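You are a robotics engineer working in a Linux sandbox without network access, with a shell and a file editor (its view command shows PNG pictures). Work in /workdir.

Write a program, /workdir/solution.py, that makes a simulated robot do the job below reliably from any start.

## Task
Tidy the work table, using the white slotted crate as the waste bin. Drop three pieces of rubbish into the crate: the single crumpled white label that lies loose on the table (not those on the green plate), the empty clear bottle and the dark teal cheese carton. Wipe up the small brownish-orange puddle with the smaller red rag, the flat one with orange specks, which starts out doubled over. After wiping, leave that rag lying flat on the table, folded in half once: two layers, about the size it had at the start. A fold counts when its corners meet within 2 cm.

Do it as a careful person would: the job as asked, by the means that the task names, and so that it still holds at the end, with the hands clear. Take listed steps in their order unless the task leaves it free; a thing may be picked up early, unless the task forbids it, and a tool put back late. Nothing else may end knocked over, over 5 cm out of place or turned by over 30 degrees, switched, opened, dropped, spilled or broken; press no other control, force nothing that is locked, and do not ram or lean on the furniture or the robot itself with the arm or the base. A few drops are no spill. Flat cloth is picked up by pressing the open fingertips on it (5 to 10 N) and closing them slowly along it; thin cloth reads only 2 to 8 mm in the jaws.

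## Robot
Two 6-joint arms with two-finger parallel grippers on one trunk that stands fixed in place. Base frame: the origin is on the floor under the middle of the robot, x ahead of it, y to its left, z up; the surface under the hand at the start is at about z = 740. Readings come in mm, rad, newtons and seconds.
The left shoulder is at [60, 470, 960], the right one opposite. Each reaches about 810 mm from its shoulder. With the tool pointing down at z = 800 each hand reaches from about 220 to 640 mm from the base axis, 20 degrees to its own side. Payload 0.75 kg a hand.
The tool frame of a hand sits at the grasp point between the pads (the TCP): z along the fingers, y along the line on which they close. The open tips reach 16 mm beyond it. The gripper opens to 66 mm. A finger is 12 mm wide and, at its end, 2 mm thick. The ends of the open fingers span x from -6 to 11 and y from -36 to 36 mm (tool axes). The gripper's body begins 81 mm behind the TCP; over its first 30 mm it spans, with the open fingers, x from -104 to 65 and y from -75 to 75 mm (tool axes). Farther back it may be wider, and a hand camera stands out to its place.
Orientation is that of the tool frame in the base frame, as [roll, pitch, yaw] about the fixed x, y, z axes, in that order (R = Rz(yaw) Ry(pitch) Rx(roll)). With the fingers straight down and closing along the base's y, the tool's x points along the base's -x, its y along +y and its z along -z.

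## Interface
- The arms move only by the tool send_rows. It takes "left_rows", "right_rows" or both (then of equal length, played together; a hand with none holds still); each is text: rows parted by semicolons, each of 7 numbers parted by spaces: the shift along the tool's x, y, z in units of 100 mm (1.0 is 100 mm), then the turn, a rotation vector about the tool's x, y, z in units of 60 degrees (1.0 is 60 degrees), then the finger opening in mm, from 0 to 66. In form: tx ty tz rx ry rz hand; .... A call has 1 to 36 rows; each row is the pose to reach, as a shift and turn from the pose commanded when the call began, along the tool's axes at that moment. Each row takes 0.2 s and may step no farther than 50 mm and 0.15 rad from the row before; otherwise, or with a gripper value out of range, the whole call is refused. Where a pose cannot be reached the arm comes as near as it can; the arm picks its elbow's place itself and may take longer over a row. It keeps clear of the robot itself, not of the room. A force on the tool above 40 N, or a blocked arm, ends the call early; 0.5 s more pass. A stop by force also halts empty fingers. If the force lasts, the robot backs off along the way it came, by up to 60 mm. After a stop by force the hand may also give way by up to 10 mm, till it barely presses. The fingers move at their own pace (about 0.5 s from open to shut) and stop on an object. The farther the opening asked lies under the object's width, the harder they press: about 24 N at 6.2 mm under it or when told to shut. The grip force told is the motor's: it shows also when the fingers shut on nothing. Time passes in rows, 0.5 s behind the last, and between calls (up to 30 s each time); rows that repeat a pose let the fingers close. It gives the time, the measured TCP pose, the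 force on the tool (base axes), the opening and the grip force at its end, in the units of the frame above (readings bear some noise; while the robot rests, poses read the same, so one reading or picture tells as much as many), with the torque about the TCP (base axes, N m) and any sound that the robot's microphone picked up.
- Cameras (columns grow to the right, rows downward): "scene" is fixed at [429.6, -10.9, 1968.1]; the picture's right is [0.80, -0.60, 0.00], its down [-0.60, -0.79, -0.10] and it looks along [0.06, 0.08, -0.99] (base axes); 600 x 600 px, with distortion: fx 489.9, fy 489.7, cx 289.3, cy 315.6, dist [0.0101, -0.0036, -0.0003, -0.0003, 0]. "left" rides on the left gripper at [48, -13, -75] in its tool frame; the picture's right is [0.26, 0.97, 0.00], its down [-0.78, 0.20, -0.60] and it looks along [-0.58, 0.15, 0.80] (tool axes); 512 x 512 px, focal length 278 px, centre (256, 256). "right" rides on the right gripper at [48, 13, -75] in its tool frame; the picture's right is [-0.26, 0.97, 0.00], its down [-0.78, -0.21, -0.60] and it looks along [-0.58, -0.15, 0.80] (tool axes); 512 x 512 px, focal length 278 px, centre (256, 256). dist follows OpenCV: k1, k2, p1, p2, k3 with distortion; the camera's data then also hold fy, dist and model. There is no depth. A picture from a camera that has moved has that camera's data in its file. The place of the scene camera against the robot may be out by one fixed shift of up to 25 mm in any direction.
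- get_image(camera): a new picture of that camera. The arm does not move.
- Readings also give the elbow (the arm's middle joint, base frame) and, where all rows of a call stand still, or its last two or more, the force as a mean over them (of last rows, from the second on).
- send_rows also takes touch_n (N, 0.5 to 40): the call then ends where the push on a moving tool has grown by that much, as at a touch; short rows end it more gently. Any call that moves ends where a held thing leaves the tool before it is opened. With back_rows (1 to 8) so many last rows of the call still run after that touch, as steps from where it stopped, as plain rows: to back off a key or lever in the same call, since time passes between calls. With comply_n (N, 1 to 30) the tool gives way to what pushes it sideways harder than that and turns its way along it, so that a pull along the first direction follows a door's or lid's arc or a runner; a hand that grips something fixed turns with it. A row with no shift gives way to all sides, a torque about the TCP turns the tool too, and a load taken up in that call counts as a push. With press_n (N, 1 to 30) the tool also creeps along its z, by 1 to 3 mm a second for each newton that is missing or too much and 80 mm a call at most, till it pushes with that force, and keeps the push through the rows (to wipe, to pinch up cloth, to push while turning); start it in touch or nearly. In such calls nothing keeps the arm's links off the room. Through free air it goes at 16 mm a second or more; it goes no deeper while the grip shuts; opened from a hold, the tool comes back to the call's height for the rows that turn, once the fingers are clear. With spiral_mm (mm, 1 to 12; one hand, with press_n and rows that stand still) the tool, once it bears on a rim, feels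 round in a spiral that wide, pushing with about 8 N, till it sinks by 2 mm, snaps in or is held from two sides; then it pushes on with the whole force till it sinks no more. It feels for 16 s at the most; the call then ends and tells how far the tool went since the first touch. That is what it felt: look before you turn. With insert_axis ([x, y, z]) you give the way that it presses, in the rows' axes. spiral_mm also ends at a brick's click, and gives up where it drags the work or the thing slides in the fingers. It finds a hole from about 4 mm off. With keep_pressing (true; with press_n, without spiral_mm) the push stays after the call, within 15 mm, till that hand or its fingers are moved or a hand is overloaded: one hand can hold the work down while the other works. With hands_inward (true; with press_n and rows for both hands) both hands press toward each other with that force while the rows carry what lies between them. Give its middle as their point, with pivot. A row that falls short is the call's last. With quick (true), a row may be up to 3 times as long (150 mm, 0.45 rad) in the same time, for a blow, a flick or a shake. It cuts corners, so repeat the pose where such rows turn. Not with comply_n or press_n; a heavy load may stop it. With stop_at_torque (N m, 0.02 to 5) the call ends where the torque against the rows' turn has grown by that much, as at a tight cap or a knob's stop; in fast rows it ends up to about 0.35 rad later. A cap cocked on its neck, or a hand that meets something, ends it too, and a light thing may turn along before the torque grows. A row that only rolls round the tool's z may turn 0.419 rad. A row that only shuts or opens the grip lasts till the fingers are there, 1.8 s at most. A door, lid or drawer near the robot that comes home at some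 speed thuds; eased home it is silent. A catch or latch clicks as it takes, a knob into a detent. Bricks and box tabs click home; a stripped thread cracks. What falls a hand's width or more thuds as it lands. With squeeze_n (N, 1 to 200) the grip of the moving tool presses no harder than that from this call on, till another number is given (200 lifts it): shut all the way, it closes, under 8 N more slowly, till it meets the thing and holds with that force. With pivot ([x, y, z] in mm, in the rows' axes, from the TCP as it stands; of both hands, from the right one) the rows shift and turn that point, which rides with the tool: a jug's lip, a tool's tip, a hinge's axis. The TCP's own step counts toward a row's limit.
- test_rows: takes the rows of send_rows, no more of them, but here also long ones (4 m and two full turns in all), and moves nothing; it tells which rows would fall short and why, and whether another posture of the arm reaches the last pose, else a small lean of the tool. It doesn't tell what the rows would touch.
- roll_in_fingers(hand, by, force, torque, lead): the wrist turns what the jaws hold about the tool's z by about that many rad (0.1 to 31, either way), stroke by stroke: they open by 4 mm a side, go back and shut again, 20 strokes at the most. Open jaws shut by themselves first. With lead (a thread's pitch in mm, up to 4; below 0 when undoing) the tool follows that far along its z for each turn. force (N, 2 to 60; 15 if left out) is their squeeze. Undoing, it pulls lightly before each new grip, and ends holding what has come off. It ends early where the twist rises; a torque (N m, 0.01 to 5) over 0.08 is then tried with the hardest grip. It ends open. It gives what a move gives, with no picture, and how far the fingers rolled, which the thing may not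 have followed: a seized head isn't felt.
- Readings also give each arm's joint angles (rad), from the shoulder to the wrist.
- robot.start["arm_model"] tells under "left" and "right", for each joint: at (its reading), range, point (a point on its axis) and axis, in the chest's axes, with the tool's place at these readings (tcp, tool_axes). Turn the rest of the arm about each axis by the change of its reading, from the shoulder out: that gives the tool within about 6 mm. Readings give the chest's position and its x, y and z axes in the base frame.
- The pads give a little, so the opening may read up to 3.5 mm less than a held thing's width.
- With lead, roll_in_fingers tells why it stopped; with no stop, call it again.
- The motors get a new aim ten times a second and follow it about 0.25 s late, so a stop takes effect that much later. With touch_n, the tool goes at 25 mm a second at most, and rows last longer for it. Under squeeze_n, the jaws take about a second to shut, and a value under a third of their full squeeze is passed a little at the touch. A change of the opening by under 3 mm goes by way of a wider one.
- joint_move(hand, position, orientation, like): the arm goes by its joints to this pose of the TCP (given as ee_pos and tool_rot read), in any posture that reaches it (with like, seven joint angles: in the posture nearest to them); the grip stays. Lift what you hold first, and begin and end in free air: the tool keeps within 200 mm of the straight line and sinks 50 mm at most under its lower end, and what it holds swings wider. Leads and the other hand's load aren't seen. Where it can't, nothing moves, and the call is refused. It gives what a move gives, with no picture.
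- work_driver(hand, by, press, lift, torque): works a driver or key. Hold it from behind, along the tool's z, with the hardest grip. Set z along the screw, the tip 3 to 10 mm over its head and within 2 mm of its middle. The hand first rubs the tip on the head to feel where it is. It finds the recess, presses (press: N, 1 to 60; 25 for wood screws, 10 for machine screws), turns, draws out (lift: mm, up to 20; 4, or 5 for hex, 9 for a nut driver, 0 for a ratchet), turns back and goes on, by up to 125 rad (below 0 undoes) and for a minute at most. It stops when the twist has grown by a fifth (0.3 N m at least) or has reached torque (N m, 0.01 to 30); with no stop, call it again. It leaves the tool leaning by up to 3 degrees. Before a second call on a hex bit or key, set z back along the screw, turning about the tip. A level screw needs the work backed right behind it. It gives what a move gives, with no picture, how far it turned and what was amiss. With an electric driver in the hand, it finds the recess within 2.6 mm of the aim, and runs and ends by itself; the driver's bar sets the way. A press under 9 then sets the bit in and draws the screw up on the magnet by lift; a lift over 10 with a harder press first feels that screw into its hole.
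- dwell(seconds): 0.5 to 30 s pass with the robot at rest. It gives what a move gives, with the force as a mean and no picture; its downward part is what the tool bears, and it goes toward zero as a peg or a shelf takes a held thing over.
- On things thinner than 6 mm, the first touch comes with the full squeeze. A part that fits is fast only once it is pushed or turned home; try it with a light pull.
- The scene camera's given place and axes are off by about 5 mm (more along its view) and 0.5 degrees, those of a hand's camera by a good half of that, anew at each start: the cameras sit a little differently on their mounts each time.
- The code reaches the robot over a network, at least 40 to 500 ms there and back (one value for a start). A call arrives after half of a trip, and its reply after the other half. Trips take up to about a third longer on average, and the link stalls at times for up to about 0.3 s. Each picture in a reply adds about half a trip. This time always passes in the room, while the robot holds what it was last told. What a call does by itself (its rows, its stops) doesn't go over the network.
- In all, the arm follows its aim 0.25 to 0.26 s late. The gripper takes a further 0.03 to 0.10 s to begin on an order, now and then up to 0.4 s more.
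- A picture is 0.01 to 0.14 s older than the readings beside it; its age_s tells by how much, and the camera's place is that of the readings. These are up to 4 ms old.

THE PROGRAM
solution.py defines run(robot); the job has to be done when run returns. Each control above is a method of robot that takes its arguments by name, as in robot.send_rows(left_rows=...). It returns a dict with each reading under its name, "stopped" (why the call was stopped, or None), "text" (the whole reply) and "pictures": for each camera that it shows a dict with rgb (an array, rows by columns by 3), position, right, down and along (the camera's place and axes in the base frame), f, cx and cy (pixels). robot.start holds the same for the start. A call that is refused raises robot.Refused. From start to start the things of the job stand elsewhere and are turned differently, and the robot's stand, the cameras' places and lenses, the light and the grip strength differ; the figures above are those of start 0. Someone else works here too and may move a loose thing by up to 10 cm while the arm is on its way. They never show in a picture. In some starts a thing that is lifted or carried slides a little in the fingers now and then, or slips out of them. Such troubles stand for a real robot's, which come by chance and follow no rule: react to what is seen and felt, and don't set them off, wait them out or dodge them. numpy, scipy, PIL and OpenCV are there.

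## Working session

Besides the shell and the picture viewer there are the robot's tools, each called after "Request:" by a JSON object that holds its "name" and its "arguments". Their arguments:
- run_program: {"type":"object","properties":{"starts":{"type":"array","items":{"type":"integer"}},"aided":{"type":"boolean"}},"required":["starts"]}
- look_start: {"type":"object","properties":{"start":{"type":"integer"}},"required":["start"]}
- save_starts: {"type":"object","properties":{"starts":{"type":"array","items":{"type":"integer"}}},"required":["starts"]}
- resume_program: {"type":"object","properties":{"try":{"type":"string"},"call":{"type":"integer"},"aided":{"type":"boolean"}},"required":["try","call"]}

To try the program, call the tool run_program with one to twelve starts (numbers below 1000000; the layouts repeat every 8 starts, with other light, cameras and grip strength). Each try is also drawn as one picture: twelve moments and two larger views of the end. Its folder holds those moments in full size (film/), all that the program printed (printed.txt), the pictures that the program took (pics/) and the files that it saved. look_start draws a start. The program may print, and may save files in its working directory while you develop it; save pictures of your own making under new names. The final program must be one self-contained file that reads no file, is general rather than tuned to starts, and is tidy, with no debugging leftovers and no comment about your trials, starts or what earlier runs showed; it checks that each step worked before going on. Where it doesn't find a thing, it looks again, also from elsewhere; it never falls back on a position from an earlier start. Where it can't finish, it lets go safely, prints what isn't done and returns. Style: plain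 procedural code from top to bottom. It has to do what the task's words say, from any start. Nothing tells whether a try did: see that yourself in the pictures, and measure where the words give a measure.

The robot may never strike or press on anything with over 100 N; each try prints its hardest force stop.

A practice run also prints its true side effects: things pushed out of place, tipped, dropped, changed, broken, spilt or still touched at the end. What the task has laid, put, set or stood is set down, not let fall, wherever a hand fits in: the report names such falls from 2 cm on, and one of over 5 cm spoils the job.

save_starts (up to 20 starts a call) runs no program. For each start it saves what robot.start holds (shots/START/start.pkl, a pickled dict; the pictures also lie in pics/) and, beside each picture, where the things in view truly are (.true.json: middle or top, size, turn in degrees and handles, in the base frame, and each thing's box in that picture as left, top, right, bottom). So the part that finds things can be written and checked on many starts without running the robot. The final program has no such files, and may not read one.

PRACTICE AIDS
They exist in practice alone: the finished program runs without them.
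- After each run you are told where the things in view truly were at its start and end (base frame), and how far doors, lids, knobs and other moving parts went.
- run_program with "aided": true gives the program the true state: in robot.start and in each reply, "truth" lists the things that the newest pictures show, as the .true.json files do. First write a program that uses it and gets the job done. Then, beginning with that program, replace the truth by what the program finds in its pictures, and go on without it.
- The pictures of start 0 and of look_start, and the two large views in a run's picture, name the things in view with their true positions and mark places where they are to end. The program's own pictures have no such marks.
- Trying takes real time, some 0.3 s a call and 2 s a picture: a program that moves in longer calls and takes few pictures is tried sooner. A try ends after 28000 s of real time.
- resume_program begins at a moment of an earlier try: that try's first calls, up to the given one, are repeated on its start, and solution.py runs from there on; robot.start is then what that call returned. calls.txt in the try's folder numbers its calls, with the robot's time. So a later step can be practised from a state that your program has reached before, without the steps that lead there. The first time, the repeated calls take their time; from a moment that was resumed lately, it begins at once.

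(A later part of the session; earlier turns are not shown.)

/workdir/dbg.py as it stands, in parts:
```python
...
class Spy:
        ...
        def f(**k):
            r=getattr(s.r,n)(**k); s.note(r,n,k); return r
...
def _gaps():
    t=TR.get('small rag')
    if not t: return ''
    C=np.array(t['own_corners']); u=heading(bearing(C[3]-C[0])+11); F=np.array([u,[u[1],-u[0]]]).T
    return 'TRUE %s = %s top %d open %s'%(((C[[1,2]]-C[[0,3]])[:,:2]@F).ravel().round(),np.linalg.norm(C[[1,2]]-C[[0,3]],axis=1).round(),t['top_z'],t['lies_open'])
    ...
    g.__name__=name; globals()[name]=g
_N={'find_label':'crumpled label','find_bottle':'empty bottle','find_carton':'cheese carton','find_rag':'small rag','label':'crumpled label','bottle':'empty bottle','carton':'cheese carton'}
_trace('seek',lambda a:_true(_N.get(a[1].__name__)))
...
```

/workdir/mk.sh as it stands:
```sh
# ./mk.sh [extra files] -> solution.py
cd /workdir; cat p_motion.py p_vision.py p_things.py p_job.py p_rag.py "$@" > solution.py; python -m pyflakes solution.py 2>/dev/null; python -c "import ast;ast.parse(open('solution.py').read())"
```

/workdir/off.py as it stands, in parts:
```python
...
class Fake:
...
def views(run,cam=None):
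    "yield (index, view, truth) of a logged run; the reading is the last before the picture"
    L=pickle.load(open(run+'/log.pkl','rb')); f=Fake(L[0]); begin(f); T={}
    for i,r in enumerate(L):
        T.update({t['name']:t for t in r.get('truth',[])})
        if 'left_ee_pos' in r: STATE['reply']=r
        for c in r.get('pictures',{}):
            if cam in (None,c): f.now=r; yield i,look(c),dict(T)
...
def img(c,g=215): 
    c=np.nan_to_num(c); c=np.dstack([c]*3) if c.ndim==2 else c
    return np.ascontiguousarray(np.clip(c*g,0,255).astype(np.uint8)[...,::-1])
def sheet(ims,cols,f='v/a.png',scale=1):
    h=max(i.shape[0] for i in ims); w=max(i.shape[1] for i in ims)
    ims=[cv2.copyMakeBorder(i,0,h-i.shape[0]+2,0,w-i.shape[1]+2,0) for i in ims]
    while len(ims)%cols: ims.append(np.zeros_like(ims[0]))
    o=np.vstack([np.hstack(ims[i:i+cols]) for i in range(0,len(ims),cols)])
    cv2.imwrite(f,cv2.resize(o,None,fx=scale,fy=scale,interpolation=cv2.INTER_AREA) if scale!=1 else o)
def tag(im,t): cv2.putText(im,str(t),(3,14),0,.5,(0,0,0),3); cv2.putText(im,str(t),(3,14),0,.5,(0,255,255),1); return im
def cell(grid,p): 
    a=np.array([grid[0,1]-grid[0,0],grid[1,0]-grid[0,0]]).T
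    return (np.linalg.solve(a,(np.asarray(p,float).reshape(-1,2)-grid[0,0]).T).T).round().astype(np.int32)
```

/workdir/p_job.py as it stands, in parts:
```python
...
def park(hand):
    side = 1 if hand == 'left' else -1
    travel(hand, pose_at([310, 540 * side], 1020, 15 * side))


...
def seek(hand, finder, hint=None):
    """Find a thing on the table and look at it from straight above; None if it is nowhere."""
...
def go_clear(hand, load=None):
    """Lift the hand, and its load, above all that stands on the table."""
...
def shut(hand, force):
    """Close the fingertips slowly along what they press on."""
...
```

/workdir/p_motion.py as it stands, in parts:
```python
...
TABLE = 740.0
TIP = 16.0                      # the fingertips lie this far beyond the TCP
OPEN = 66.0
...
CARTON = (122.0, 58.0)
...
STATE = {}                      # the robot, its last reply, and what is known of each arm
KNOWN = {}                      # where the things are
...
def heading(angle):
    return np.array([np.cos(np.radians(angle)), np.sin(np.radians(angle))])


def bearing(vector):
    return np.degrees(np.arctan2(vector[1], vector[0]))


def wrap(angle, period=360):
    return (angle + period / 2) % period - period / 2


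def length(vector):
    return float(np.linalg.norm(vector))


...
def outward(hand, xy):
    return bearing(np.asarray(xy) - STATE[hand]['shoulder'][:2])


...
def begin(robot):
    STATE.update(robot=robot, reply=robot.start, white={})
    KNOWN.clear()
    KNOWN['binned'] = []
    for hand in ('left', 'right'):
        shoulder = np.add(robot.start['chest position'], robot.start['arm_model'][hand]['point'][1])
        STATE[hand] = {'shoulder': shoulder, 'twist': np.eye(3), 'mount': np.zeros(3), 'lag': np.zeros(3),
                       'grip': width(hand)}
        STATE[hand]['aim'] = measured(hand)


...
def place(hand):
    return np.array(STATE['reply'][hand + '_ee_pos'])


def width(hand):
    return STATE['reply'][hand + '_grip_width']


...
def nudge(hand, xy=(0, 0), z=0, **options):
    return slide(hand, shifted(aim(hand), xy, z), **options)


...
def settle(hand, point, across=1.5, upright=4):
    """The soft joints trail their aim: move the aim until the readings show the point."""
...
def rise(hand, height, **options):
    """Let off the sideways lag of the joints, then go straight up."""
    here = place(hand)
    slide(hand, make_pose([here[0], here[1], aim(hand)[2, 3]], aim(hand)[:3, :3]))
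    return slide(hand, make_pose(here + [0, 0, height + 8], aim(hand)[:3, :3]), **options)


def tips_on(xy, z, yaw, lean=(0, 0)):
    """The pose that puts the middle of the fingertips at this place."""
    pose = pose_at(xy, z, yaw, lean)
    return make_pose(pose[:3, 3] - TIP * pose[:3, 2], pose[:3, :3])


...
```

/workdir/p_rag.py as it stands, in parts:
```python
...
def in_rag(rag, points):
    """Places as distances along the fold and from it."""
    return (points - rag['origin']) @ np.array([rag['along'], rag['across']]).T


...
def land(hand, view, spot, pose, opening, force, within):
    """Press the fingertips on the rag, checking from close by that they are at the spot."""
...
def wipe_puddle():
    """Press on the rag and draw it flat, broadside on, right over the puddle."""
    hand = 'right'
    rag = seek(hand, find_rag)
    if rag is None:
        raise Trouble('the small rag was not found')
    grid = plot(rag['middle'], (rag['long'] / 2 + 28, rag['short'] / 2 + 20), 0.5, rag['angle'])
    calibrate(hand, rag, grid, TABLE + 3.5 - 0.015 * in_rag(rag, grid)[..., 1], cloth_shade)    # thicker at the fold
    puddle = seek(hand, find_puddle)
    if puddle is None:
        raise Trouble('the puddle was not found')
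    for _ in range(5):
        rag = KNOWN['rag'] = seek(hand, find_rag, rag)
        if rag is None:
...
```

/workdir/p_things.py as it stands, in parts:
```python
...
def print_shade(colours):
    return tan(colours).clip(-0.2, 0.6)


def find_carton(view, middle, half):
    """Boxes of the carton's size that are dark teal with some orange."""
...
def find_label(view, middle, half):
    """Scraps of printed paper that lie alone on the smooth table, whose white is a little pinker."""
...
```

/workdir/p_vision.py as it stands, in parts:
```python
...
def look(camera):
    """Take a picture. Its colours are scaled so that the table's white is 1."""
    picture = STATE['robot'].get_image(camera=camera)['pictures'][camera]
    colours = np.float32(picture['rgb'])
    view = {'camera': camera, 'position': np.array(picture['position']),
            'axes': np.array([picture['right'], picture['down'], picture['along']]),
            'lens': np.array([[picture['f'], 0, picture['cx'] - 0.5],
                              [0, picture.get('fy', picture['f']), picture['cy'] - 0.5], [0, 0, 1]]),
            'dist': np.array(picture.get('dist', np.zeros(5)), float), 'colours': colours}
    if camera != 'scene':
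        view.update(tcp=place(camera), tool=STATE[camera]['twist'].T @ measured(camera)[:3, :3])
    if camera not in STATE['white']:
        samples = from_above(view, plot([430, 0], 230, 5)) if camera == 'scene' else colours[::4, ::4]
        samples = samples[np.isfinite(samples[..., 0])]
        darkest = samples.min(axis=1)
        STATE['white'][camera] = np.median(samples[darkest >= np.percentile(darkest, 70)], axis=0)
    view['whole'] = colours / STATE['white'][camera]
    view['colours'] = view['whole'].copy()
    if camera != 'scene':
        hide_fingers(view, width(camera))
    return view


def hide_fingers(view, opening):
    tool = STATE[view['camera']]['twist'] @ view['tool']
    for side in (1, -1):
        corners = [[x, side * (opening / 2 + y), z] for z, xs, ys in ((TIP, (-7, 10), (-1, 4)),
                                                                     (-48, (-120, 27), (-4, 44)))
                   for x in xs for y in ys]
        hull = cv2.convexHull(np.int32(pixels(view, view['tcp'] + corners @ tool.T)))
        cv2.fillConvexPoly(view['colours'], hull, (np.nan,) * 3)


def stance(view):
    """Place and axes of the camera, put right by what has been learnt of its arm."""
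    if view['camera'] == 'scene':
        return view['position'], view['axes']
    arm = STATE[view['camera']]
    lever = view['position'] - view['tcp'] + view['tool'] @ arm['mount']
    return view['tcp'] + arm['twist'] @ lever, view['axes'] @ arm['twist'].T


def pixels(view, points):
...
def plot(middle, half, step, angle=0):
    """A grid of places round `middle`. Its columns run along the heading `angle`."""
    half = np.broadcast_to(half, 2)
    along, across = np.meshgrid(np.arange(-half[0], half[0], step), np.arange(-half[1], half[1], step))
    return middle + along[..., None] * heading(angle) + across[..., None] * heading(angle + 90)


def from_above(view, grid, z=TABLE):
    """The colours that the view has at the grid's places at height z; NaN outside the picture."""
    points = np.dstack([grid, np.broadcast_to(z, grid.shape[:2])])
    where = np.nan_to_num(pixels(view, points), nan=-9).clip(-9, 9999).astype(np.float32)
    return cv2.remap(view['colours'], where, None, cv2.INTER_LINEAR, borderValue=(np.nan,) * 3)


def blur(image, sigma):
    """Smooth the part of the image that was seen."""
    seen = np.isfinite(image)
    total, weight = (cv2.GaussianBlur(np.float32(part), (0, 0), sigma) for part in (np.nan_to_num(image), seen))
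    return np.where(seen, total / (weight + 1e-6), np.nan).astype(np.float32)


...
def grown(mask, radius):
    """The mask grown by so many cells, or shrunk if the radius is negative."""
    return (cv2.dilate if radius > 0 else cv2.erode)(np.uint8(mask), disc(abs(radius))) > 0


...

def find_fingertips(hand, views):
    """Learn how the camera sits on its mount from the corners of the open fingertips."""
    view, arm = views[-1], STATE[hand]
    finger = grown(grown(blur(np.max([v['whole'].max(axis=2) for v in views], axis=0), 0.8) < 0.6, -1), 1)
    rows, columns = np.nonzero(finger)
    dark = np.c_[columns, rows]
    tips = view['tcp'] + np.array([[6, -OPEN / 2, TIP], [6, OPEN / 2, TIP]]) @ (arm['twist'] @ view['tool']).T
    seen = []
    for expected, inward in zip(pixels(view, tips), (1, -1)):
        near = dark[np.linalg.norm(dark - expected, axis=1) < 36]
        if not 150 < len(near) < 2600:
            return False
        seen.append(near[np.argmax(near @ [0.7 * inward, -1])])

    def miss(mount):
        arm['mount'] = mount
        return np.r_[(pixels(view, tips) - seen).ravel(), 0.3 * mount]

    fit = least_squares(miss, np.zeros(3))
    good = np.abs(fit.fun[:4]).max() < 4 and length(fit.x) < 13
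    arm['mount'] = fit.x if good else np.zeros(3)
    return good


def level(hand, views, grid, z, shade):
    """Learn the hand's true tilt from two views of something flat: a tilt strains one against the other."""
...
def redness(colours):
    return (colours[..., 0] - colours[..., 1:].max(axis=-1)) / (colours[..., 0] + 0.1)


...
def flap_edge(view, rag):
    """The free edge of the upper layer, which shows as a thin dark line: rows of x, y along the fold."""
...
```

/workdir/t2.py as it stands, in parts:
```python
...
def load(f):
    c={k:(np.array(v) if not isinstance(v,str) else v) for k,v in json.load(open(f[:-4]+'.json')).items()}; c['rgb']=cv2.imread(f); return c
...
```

```bash
cd /workdir; cut -c1-170 runs/020_start1/note.txt | awk '!(NR>16 && NR<27)'; echo; cut -c1-170 runs/020_start8/note.txt | head -48
```

```text
5 t11 seek(left find_carton) -> {middle=[315.5 147.9] long=124.5 short=58.6 angle=91.1} [320 150 757]
9 t14 calibrate(left) -> False [0. 0. 0.] [0. 0. 0.]
11 t16 seek(left find_carton) -> {middle=[315.7 149. ] long=124.3 short=58.1 angle=91.5} [320 150 757]
15 t24 locate_crate() -> None {middle=[781.5 290.5] angle=0.0}[785 295 812]
19 t31 seek(left find_bottle) -> {middle=[423.3 201.9] long=32.2 short=31.5 angle=90.0} [426 203 817]
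25 t39 seek(left find_label) -> {middle=[355.5 245.8] long=49.4 short=41.9 angle=177.1} [360 250 742]
25 t39 best_grip(left label) -> P[353. 255. 753.] z[ 12. -57. -81.] 58.81426626266273 
29 t48 shift_of(find_label left) -> None 
29 t48 take_label(left) -> None at [351.9 254.3 811.6] w 65.9
34 t57 seek(left find_label) -> {middle=[354.5 245.6] long=50.1 short=41.6 angle=175.8} [360 250 742]
34 t57 best_grip(left label) -> P[351. 252. 754.] z[ 20. -42. -88.] 61.833670911900924 
38 t66 shift_of(find_label left) -> None 
38 t66 take_label(left) -> None at [351.7 251.8 808.5] w 65.9
43 t75 seek(left find_label) -> {middle=[354.9 245.3] long=49.6 short=42.0 angle=174.8} [360 250 742]
43 t75 best_grip(left label) -> P[352. 252. 754.] z[ 20. -43. -88.] 60.410747857284946 
47 t83 shift_of(find_label left) -> None 
70 t127 best_grip(left label) -> P[353. 255. 753.] z[ 13. -57. -81.] 59.57841358753046 
74 t135 shift_of(find_label left) -> None 
74 t135 take_label(left) -> None at [353.4 255.3 806.9] w 65.9
84 t151 seek(left find_bottle) -> {middle=[423.3 201.7] long=32.2 short=31.5 angle=63.4} [426 203 817]
84 t151 best_grip(left bottle) -> P[423. 202. 885.] z[   0.    0. -100.] 66.0 
88 t155 shift_of(find_bottle left) -> [2.6 1.5] 
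91 t159 lower(left) -> True at [426.6 203.6 886.6] w 65.9
92 t162 take_bottle(left) -> arr at [425.7 203.3 885.4] w 30.0
95 t167 pose_in_crate(left) -> P[642. 332. 918.] z[ 10.  -2. -99.] 
97 t170 crate_has_moved() -> False 
102 t183 put_in_crate(left bottle) -> True [649 320 822]
104 t186 seek(left find_carton) -> {middle=[315.8 148.2] long=124.5 short=58.4 angle=91.4} [320 150 757]
104 t186 best_grip(left carton) -> P[316. 148. 765.] z[   0.    0. -100.] 66.0 
108 t192 drift() -> [4.5 2.5] 
111 t197 lower(left) -> True at [322.9 145.6 767.5] w 65.9
112 t199 take_carton(left) -> arr at [322.6 145.7 766.3] w 57.5
115 t204 pose_in_crate(left) -> P[658. 204. 964.] z[ 41. -18. -89.] 
117 t207 crate_has_moved() -> False 
122 t217 put_in_crate(left carton) -> True [667 198 762]
127 t226 seek(right find_rag) -> {middle=[383.5  23.1] long=213.6 short=98.5 angle=348.9} [380  30 742]
131 t229 calibrate(right) -> True [-0.   1.9  0. ] [-2.4 -0.7  3.3]
135 t238 seek(right find_puddle) -> {middle=[ 344.2 -116.2] long=51.0 short=45.0 angle=90.0} 
137 t240 seek(right find_rag) -> {middle=[374.5  26.1] long=210.9 short=97.1 angle=348.3} [380  30 742]
137 t240 best_grip(right rag) -> P[375.   0. 756.] z[   0.    0. -100.] 24 
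141 t245 drift() -> [ 0. -1.] 
148 t255 drift() -> [1.5 2.5] 
148 t255 land(right) -> True 
154 t267 still_wet(right) -> None 
156 t269 seek(right find_rag) -> {middle=[ 329.1 -176.1] long=209.4 short=96.4 angle=347.3} [ 334 -168  742]
156 t269 fold_marks() -> {} TRUE [ 21.  -9.  14. -31.] = [23. 34.] top 751 open 0.68
160 t277 drift() -> [ 3. -4.] 
168 t289 drift() -> [ 3.5 -3.5] 
168 t289 land(right) -> True 
169 t293 shut(right 3) -> None at [ 354.5 -175.6  758.1] w 1.1
180 t308 pull_upper_layer(right) -> None TRUE [22. -5. -3. -9.] = [23. 11.] top 768 open 0.58
182 t311 seek(right find_rag) -> {middle=[ 323.8 -174.4] long=208.9 short=82.0 angle=332.2} [ 330 -174  745]
182 t311 marks_now() -> {} TRUE [22. -5. -3. -9.] = [23. 11.] top 768 open 0.58
186 t319 drift() -> [-4.5  1.5] 
192 t328 drift() -> [-3.5  1.5] 
192 t328 land(right) -> True 
193 t332 shut(right 3) -> None at [ 326.8 -177.4  758. ] w 1.6
209 t351 pull_upper_layer(right) -> None TRUE [23. -2. -6. -1.] = [24.  6.] top 764 open 0.5
211 t353 seek(right find_rag) -> {middle=[ 321.3 -179.3] long=208.8 short=73.2 angle=331.8} [ 325 -181  746]
211 t353 marks_now() -> {} TRUE [23. -2. -6. -1.] = [24.  6.] top 764 open 0.5
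215 t362 drift() -> [ 1.  -5.5] 
221 t372 drift() -> [ 0.5 -4.5] 
229 t384 drift() -> [ 0.5 -5.5] 
229 t384 land(right) -> True 
230 t393 shut(right 3) -> None at [ 339.6 -230.   757.5] w 0.0
234 t401 pull_upper_layer(right) -> None TRUE [23. -1. -6.  0.] = [24.  6.] top 764 open 0.52
236 t404 seek(right find_rag) -> {middle=[ 323.3 -179.9] long=209.6 short=74.6 angle=331.9} [ 327 -180  746]
236 t404 marks_now() -> {} TRUE [23. -1. -6.  0.] = [24.  6.] top 764 open 0.52
240 t412 drift() -> [ 2.5 -3. ] 
246 t422 drift() -> [ 4.  -2.5] 
246 t422 land(right) -> True 
247 t427 shut(right 3) -> None at [ 366.4 -211.8  757.9] w 1.6
258 t440 pull_upper_layer(right) -> None TRUE [ 23.  -2. -24.   4.] = [24. 24.] top 767 open 0.53
260 t443 seek(right find_rag) -> {middle=[ 325.6 -178.6] long=207.9 short=79.1 angle=323.4} [ 328 -181  746]
260 t443 marks_now() -> {} TRUE [ 23.  -2. -24.   4.] = [24. 24.] top 767 open 0.53

5 t10 seek(left find_carton) -> {middle=[324.8  92. ] long=123.0 short=57.0 angle=90.0} [320 100 757]
9 t13 calibrate(left) -> False [0. 0. 0.] [-0.1 -1.5 -1.3]
11 t15 seek(left find_carton) -> {middle=[323.8  90. ] long=123.0 short=57.0 angle=90.0} [320 100 757]
15 t24 locate_crate() -> None {middle=[795.5 325.5] angle=82.5}[785 331 812]
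19 t31 seek(left find_bottle) -> {middle=[437.4 241.3] long=31.2 short=30.5 angle=63.4} [432 248 817]
25 t39 seek(left find_label) -> {middle=[363.5 189.2] long=49.0 short=41.0 angle=180.0} [360 200 742]
25 t39 best_grip(left label) -> P[361. 187. 756.] z[ 15.  15. -98.] 58.32590180780453 
29 t46 shift_of(find_label left) -> None 
29 t46 take_label(left) -> None at [360.6 189.7 814.2] w 66.1
34 t54 seek(left find_label) -> {middle=[364.  189.2] long=48.0 short=41.0 angle=180.0} [360 200 742]
34 t54 best_grip(left label) -> P[361. 186. 755.] z[ 19.  19. -96.] 56.91168824543141 
38 t60 shift_of(find_label left) -> None 
38 t60 take_label(left) -> None at [360.2 186.1 811.7] w 66.1
43 t68 seek(left find_label) -> {middle=[363.1 188.4] long=49.0 short=40.8 angle=176.2} [360 200 742]
43 t68 best_grip(left label) -> P[361. 185. 755.] z[ 15.  23. -96.] 59.25229470471223 
47 t74 shift_of(find_label left) -> None 
47 t74 take_label(left) -> None at [362.  185.4 809.2] w 66.1
52 t81 seek(left find_label) -> {middle=[362.8 188.6] long=49.0 short=41.6 angle=174.8} [360 200 742]
52 t81 best_grip(left label) -> P[360. 185. 755.] z[ 16.  23. -96.] 60.64098109750941 
56 t88 shift_of(find_label left) -> [-6.9 -4.9] 
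62 t104 shut(left 6) -> None at [358.3 175.7 756.4] w 6.7
62 t104 take_label(left) -> arr at [358.3 175.7 756.4] w 6.7
65 t109 pose_in_crate(left) -> P[729. 387. 766.] z[ 45.  -6. -89.] 
67 t114 crate_has_moved() -> False 
74 t133 put_in_crate(left label) -> True [717 387 750]
76 t136 seek(left find_bottle) -> {middle=[436.5 241.6] long=31.5 short=30.7 angle=180.0} [432 248 817]
76 t136 best_grip(left bottle) -> P[437. 242. 885.] z[   0.    0. -100.] 66.0 
82 t142 shift_of(find_bottle left) -> [0.  1.1] 
85 t146 lower(left) -> True at [436.4 241.1 885.1] w 64.3
86 t149 take_bottle(left) -> arr at [436.5 241.  884.1] w 29.9
89 t153 pose_in_crate(left) -> P[713. 260. 909.] z[ 48. -15. -87.] 
91 t157 crate_has_moved() -> True 
91 t157 pose_in_crate(left) -> P[701. 259. 912.] z[ 43. -14. -89.] 
93 t160 crate_has_moved() -> False 
98 t172 put_in_crate(left bottle) -> True [717 215 769]
100 t175 seek(left find_carton) -> {middle=[323.4  90.4] long=121.8 short=57.5 angle=90.6} [320 100 757]
100 t175 best_grip(left carton) -> P[323.  90. 765.] z[   0.    0. -100.] 66.0 
104 t181 drift() -> [-4.5  0.5] 
109 t188 lower(left) -> True at [320.8  87.2 768.2] w 65.9
110 t191 take_carton(left) -> arr at [320.6  87.  767.9] w 57.4
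113 t196 pose_in_crate(left) -> P[816. 440. 875.] z[ 81.  -3. -59.] 
115 t202 crate_has_moved() -> False 
120 t213 put_in_crate(left carton) -> True [861 437 762]
125 t223 seek(right find_rag) -> {middle=[368.  -30.5] long=211.0 short=96.2 angle=346.1} [380 -20 742]
129 t226 calibrate(right) -> True [-0.7 -0.8 -0. ] [-4.2 -2.5  0.8]
133 t234 seek(right find_puddle) -> {middle=[ 340.3 -166.5] long=51.9 short=45.6 angle=87.6} 
135 t237 seek(right find_rag) -> {middle=[373.8 -29. ] long=210.8 short=96.2 angle=346.4} [380 -20 742]
135 t237 best_grip(right rag) -> P[373. -55. 756.] z[   0.    0. -100.] 24 
```

```bash
cd /workdir; sed -n 49,60p runs/020_start8/note.txt | cut -c1-150; cat >> off.py <<'E'
def replay(run,cam=None):
    "like views, with the calibration that the program had at the time"
    L=pickle.load(open(run+'/log.pkl','rb')); f=Fake(L[0]); begin(f); T={}
    for i,r in enumerate(L):
        T.update({t['name']:t for t in r.get('truth',[])})
        if 'left_ee_pos' in r: STATE['reply']=r
        for h,a in r.get('arms',{}).items(): STATE[h].update({k:np.copy(x) for k,x in a.items()})
        if i:
            for c in r.get('pictures',{}):
                f.now=r; v=look(c)
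                if cam in (None,c): yield i,v,dict(T)
E
cat > t1.py <<'E'
from off import *
ims=[]
for run,ks in(('runs/020_start1',(7,9,29,38)),('runs/020_start8',(7,9,29,56))):
    for i,v,T in replay(run,'left'):
        if i in ks:
            im=img(v['whole']); im[np.isnan(v['colours'][...,0])]//=2; im[np.isnan(v['colours'][...,0]),0]+=60; ims.append(tag(im,i))
sheet(ims,4,scale=.65)
E
python t1.py
```

```text
139 t241 drift() -> [ 2.5 -3. ] 
144 t249 drift() -> [ 4.5 -0.5] 
144 t249 land(right) -> True 
150 t260 still_wet(right) -> None 
152 t262 seek(right find_rag) -> {middle=[ 324.4 -221.9] long=210.4 short=96.7 angle=344.8} [ 330 -214  742]
152 t262 fold_marks() -> {} TRUE [ 21.  -8.  14. -31.] = [23. 34.] top 751 open 0.67
156 t270 drift() -> [ 1.5 -2.5] 
166 t285 drift() -> [ 2.5 -2. ] 
166 t285 land(right) -> True 
167 t289 shut(right 3) -> None at [ 348.8 -222.6  758.4] w 1.4
183 t308 pull_upper_layer(right) -> None TRUE [24. -7. -9. -5.] = [25. 11.] top 764 open 0.53
185 t312 seek(right find_rag) -> {middle=[ 318.5 -220.8] long=206.7 short=76.9 angle=325.4} [ 325 -221  745]
```

View /workdir/v/a.png

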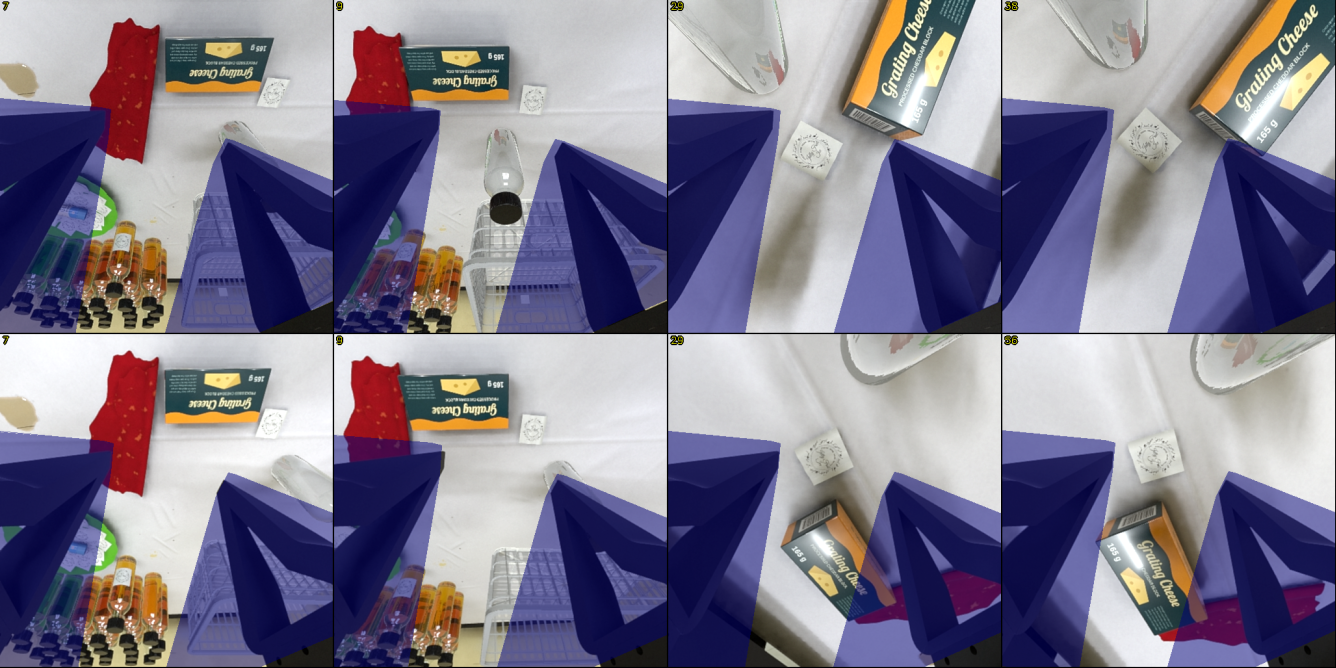

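```bash
cd /workdir; cat > rv.py <<'E'
# usage: rv.py run... -> overhead ortho views of the rag with true corners
from off import *
ims=[]; n=int(sys.argv[1])
for run in sys.argv[2:]:
    W=[(i,v,T,dict(STATE['right'])) for i,v,T in replay(run,'right') if v['tcp'][2]>900 and 'small rag' in T]
    c0=np.array(W[0][2]['small rag']['centre']); W=[w for w in W if length(np.array(w[2]['small rag']['centre'])-c0)>100 and length(w[1]['tcp'][:2]-w[2]['small rag']['centre'][:2])<60] or W
    K=[]; 
    for w in W:
        c=np.array(w[2]['small rag']['own_corners'])
        if K and abs(c-K[-1][0]).max()<2.5: K[-1]=(c,w)
        else: K.append((c,w))
    c=K[0][0]; a=bearing(c[3]-c[0])+11; m=c[:,:2].mean(0)-12*heading(a-90)
    for c,(i,v,T,arm) in K[1:][:n]:
        STATE['right']=arm; g=plot(m,[128,66],.6,a); C=from_above(v,g,743); R=np.nan_to_num(C[...,0]); med=np.median(R[redness(C)>.5]); im=img(np.dstack([(R/med-.45)/.85]*3),255); im[~(redness(C)>.3)]=(120,60,0)
        for k,p in enumerate(cell(g,c[:,:2])): cv2.circle(im,tuple(p),2,(0,0,255),-1); cv2.putText(im,str(k),tuple(p+4),0,.4,(0,255,255))
        ims.append(tag(im,'%s:%d gaps %s top %d'%(run[5:],i,np.linalg.norm(c[[1,2]]-c[[0,3]],axis=1).round(),T['small rag']['top_z'])))
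sheet(ims,3)
E
python rv.py 3 runs/020_start1 runs/020_start8; grep -h -v '^land\|^True' runs/017_start[0135]/printed.txt | cut -c1-120 | head -44
```

```text
tips True [-3.5  3.1 -0.9]
puddle False [0. 0. 0.]
rag [282.7  48.1] 345.6129
start 10,55,0 31,47,3 201,59,4 188,90,0 gaps 23 34 top 751 0.69 tcp 117 55 932 g 66.0 o 278 32 a -11
wiped 10,55,0 32,48,3 201,60,4 187,90,0 gaps 23 33 top 751 0.68 tcp 109 64 758 g 9.6 o 207 -140 a -4
back 11,55,0 31,48,3 201,59,4 187,90,0 gaps 22 34 top 752 0.67 tcp 102 47 934 g 65.7 o 254 -19 a -8
rag [257.7  -5.8] 348.07703
touch 11,55,0 31,48,3 202,57,6 188,89,0 gaps 22 35 top 753 0.67 tcp 182 46 758 g 20.4 
pinch 12,47,0 33,42,3 194,54,14 185,93,0 gaps 21 42 top 756 0.65 tcp 182 45 758 g 1.5 
lift 12,47,0 34,44,3 193,52,27 185,96,0 gaps 22 52 top 767 0.66 tcp 183 43 770 g 1.5 
pull 14,43,0 31,48,3 193,80,25 185,96,0 gaps 18 31 top 765 0.56 tcp 177 72 770 g 1.5 
free 14,43,0 30,50,3 198,95,5 185,96,0 gaps 18 14 top 755 0.58 tcp 172 78 797 g 21.0 
touch 14,43,0 30,50,1 198,95,5 185,96,0 gaps 18 14 top 755 0.59 tcp 40 34 759 g 20.7 
pinch 17,49,6 35,54,5 198,95,5 185,96,0 gaps 18 14 top 755 0.57 tcp 40 33 758 g 1.2 
lift 14,46,4 30,53,2 198,95,5 185,96,0 gaps 18 14 top 755 0.58 tcp 40 33 765 g 0.0 
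pull 14,46,4 30,53,2 198,95,5 185,96,0 gaps 18 14 top 755 0.57 tcp 26 38 764 g 0.0 
free 14,46,4 30,53,2 198,95,5 185,96,0 gaps 18 14 top 755 0.57 tcp 23 43 805 g 21.0 
end 14,46,4 30,53,2 198,95,5 185,96,0 gaps 18 14 top 755 0.57 tcp 102 37 936 g 66.0 
tips True [-2.1 -0.7  3.1]
puddle True [ 1.5  0.6 -0. ]
rag [286.3  98.4] 348.7508
start 10,55,0 31,47,3 201,59,4 188,90,0 gaps 23 34 top 751 0.69 tcp 94 51 923 g 65.9 o 278 82 a -11
wiped 10,55,0 31,48,3 201,59,4 187,90,0 gaps 22 34 top 751 0.68 tcp 117 55 757 g 10.5 o 225 -81 a -12
back 11,55,0 32,47,3 200,60,4 187,90,0 gaps 23 33 top 751 0.67 tcp 108 22 931 g 65.6 o 252 7 a -6
rag [261.3  22.4] 353.077
touch 11,55,0 32,47,3 201,60,2 187,90,0 gaps 23 33 top 751 0.67 tcp 193 35 758 g 20.5 
pinch 11,49,0 32,43,3 203,48,10 186,92,1 gaps 23 48 top 756 0.67 tcp 192 33 757 g 1.6 
lift 11,50,0 32,43,3 204,63,5 188,91,0 gaps 23 33 top 752 0.68 tcp 191 36 764 g 0.0 
pull 11,50,0 32,43,3 204,63,5 188,91,0 gaps 23 33 top 752 0.68 tcp 189 61 766 g 0.0 
free 11,50,0 32,43,3 204,64,4 188,91,0 gaps 23 32 top 752 0.68 tcp 185 67 794 g 21.1 
touch 13,47,0 34,41,4 204,64,4 188,92,0 gaps 23 32 top 751 0.68 tcp 48 30 758 g 20.5 
pinch 20,58,1 39,37,12 204,64,4 188,92,0 gaps 30 32 top 756 0.64 tcp 49 28 758 g 1.4 
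lift 18,61,0 39,38,21 204,62,4 188,91,0 gaps 37 33 top 762 0.65 tcp 49 29 766 g 1.4 
pull 15,71,2 24,43,20 197,59,4 189,84,0 gaps 35 27 top 770 0.57 tcp 34 34 765 g 1.4 
free 14,68,2 24,47,6 196,65,3 189,84,0 gaps 24 21 top 757 0.65 tcp 33 39 800 g 20.8 
end 14,68,2 24,47,6 196,65,3 189,84,0 gaps 24 21 top 757 0.65 tcp 111 28 936 g 65.6 
tips True [-5.3 -0.6  3. ]
puddle True [ 1.1 -0.1 -0. ]
rag [271.   55.5] 347.08908
start 10,55,0 31,47,3 201,59,4 188,90,0 gaps 23 34 top 751 0.69 tcp 93 46 930 g 66.1 o 278 32 a -11
wiped 12,56,3 32,49,3 199,58,4 185,89,0 gaps 21 34 top 767 0.61 tcp 100 65 759 g 9.9 o 189 -192 a 27
back 19,57,2 41,50,3 208,51,5 178,88,0 gaps 23 48 top 757 0.63 tcp 114 29 934 g 66.1 o 223 -92 a 23
rag [212.8 -56.3] 19.322033
touch 20,54,2 40,47,3 209,50,5 178,87,0 gaps 21 48 top 757 0.63 tcp 184 26 761 g 20.6 
```

View /workdir/v/a.png

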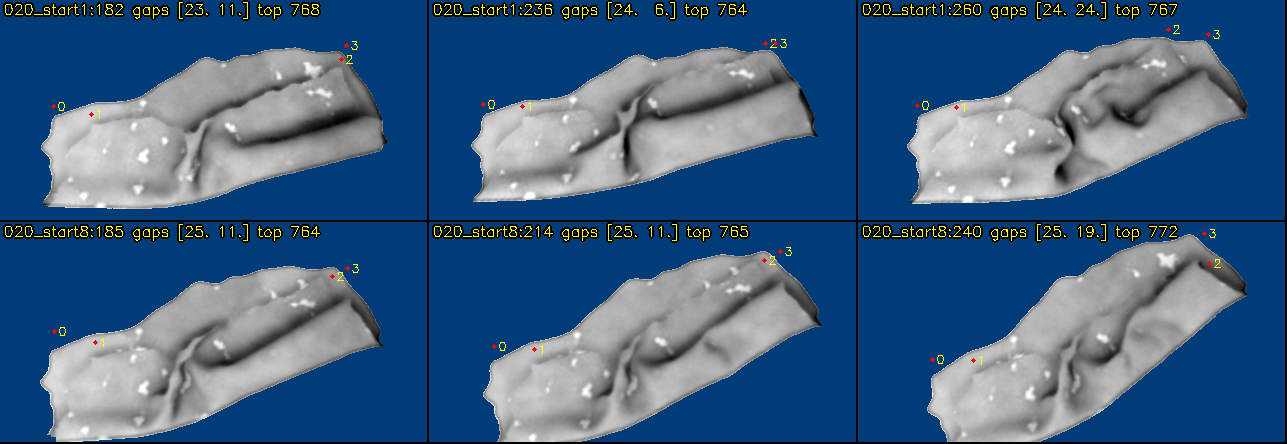

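```bash
cd /workdir
python - <<'E'
s=open('p_vision.py').read()
a=s.index("def hide_fingers"); b=s.index("def stance")
s=s[:a]+'''def hide_fingers(view, opening):
    tool = STATE[view['camera']]['twist'] @ view['tool']
    sections = ((TIP, (-7, 10), (-1, 4)), (-48, (-30, 20), (-1, 44)), (-76, (-60, -5), (-1, 50)))
    for side in (1, -1):
        corners = [[x, side * (opening / 2 + y), z] for z, xs, ys in sections for x in xs for y in ys]
        hull = cv2.convexHull(np.int32(pixels(view, view['tcp'] + corners @ tool.T)))
        cv2.fillConvexPoly(view['colours'], hull, (np.nan,) * 3)


'''+s[b:]
s=s.replace('''    view['whole'] = colours / STATE['white'][camera]
    view['colours'] = view['whole'].copy()
    if camera != 'scene':
''','''    view['colours'] = colours / STATE['white'][camera]
    if camera != 'scene':
        if width(camera) > OPEN - 1:
            STATE[camera]['brightest'] = np.maximum(STATE[camera]['brightest'], view['colours'].max(axis=2))
''')
s=s.replace("def find_fingertips(hand, views):","def find_fingertips(view):").replace('''from the corners of the open fingertips."""
    view, arm = views[-1], STATE[hand]
    finger = grown(grown(blur(np.max([v['whole'].max(axis=2) for v in views], axis=0), 0.8) < 0.6, -1), 1)''','''from the open fingertips, which are dark in all its pictures."""
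    arm = STATE[view['camera']]
    finger = grown(grown(blur(arm['brightest'], 0.8) < 0.55, -1), 1)''')
open('p_vision.py','w').write(s)
s=open('p_motion.py').read()
s=s.replace("'grip': width(hand)}","'grip': width(hand), 'brightest': 0}")
open('p_motion.py','w').write(s)
s=open('p_job.py').read()
s=s.replace("    find_fingertips(hand, views)\n","    find_fingertips(views[-1])\n")
open('p_job.py','w').write(s)
s=open('off.py').read()
s=s.replace("f.now=r; v=look(c)\n","f.now=r; v=look(c); v['whole']=np.float32(r['pictures'][c]['rgb'])/STATE['white'][c]\n")
open('off.py','w').write(s)
E
cat > x.py <<'E'


def gp(tag): NOTE.append(tag+' '+_gaps()+' z %d w %s'%(place('right')[2],width('right')))
def tug(rag,p,ang,pulls,L,A=11,B=10):
    h='right'; d=heading(ang-90); yaw=outward(h,p)+wrap(ang-outward(h,p),180)
    if not land(h,rag['view'],p,tips_on(p+(B-A)/2*d,TABLE,yaw,2*d),A+B,3,3): return
    shut(h,3); gp('pinch'); q=place(h)+[0,0,L]; rise(h,L-8,step=5); settle(h,q,3,3)
    for a,b in pulls:
        point=q+np.r_[a*rag['along']+b*rag['across'],0]; nudge(h,(point-place(h))[:2],(point-place(h))[2],step=4); settle(h,point,2,3); gp('%d,%d'%(a,b))
    nudge(h,grip=A+B,rows=5); go_clear(h); gp('free')
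def edge_at(rag,u0):
    e=flap_edge(rag['view'],rag); k=abs(in_rag(rag,e)[:,0]-u0)<6
    return e[k].mean(0),rag['angle']+np.clip(wrap(bearing(e[k][-1]-e[k][0])-rag['angle']),-35,35)
KEYS={0:[429.6,-10.9],1:[706.4,-199.6],2:[788.0,40.8],3:[678.6,-132.3],4:[872.2,-74.8],5:[740.2,478.4],6:[759.2,31.4],7:[779.5,361.3],8:[733.1,329.8],9:[677.0,-138.9],10:[757.8,-147.8],11:[878.8,174.1]}
def _run(robot):
    k=min(KEYS,key=lambda i:length(robot.start['pictures']['scene']['position'][:2]-KEYS[i]))
    begin(robot); park('left'); wipe_puddle(); h='right'; rag=seek(h,find_rag,KNOWN['rag']); gp('start')
    u0,pulls={0:(68,[(-5,3),(-10,6),(-13,8)]),3:(90,[(-4,6),(-8,11),(-11,15)]),4:(110,[(-3,8),(-7,14),(-10,19)]),1:(22,[(-5,0),(-10,1),(-13,2)])}[k]
    tug(rag,*edge_at(rag,u0),pulls,7,*((10,8) if u0<30 else (11,10))); rag2=seek(h,find_rag,rag)
    C=np.array(TR['small rag']['own_corners']); g=(C[3]-C[2])[:2]
    if length(g)>14:
        g=in_rag(rag2,g+rag2['origin'])*[.3,.9]; tug(rag2,*edge_at(rag2,178),[g/2,g],7); seek(h,find_rag,rag2)
    print('\n'.join(n[:110] for n in NOTE if not n[0].isdigit() or ',' in n[:7] or 'calib' in n or 'best' in n))
E
./mk.sh dbg.py x.py; cat > t1.py <<'E'
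from off import *
ims=[]
for run,ks in(('runs/020_start1',(29,38,47)),('runs/020_start8',(29,38,47))):
    V=[]
    for i,v,T in replay(run,'left'):
        if i>9: break
        V.append(v)
    STATE['left']['mount']=np.zeros(3); print(find_fingertips(V[-1]),STATE['left']['mount']); M=STATE['left']['mount']
    c=find_carton(V[0],[320,120],200)[0]; g=plot(c['middle'],np.divide(CARTON,2)+4,.5,c['angle'])
    ims+=[img(print_shade(from_above(v,g,775))+.3,255) for v in V[-2:]]
    print(level('left',V[-2:],g,775,print_shade),Rotation.from_matrix(STATE['left']['twist']).as_rotvec(degrees=True))
    for i,v,T in replay(run,'left'):
        if i in ks:
            STATE['left']['mount']=M; v['colours']=v['whole'].copy(); hide_fingers(v,66)
            c=np.array(T['crumpled label']['centre'][:2]); print([(f['middle']-c,round(f['long']),round(f['short'])) for f in find_label(v,c,90)])
            if i==29: im=img(v['whole']); im[np.isnan(v['colours'][...,0])]//=2; im[np.isnan(v['colours'][...,0]),0]+=60; ims.append(cv2.resize(im,(260,260))); ims.append(img(from_above(v,plot(c,90,.7),743)))
sheet(ims,4)
E
python t1.py
```

```text
True [-5.3 -1.   4.1]
False [0. 0. 0.]
[(array([ 60. , -63.7]), 39, 12)]
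[]
[]
True [-0.3 -1.3 -0.9]
False [0. 0. 0.]
[]
[]
[]
```

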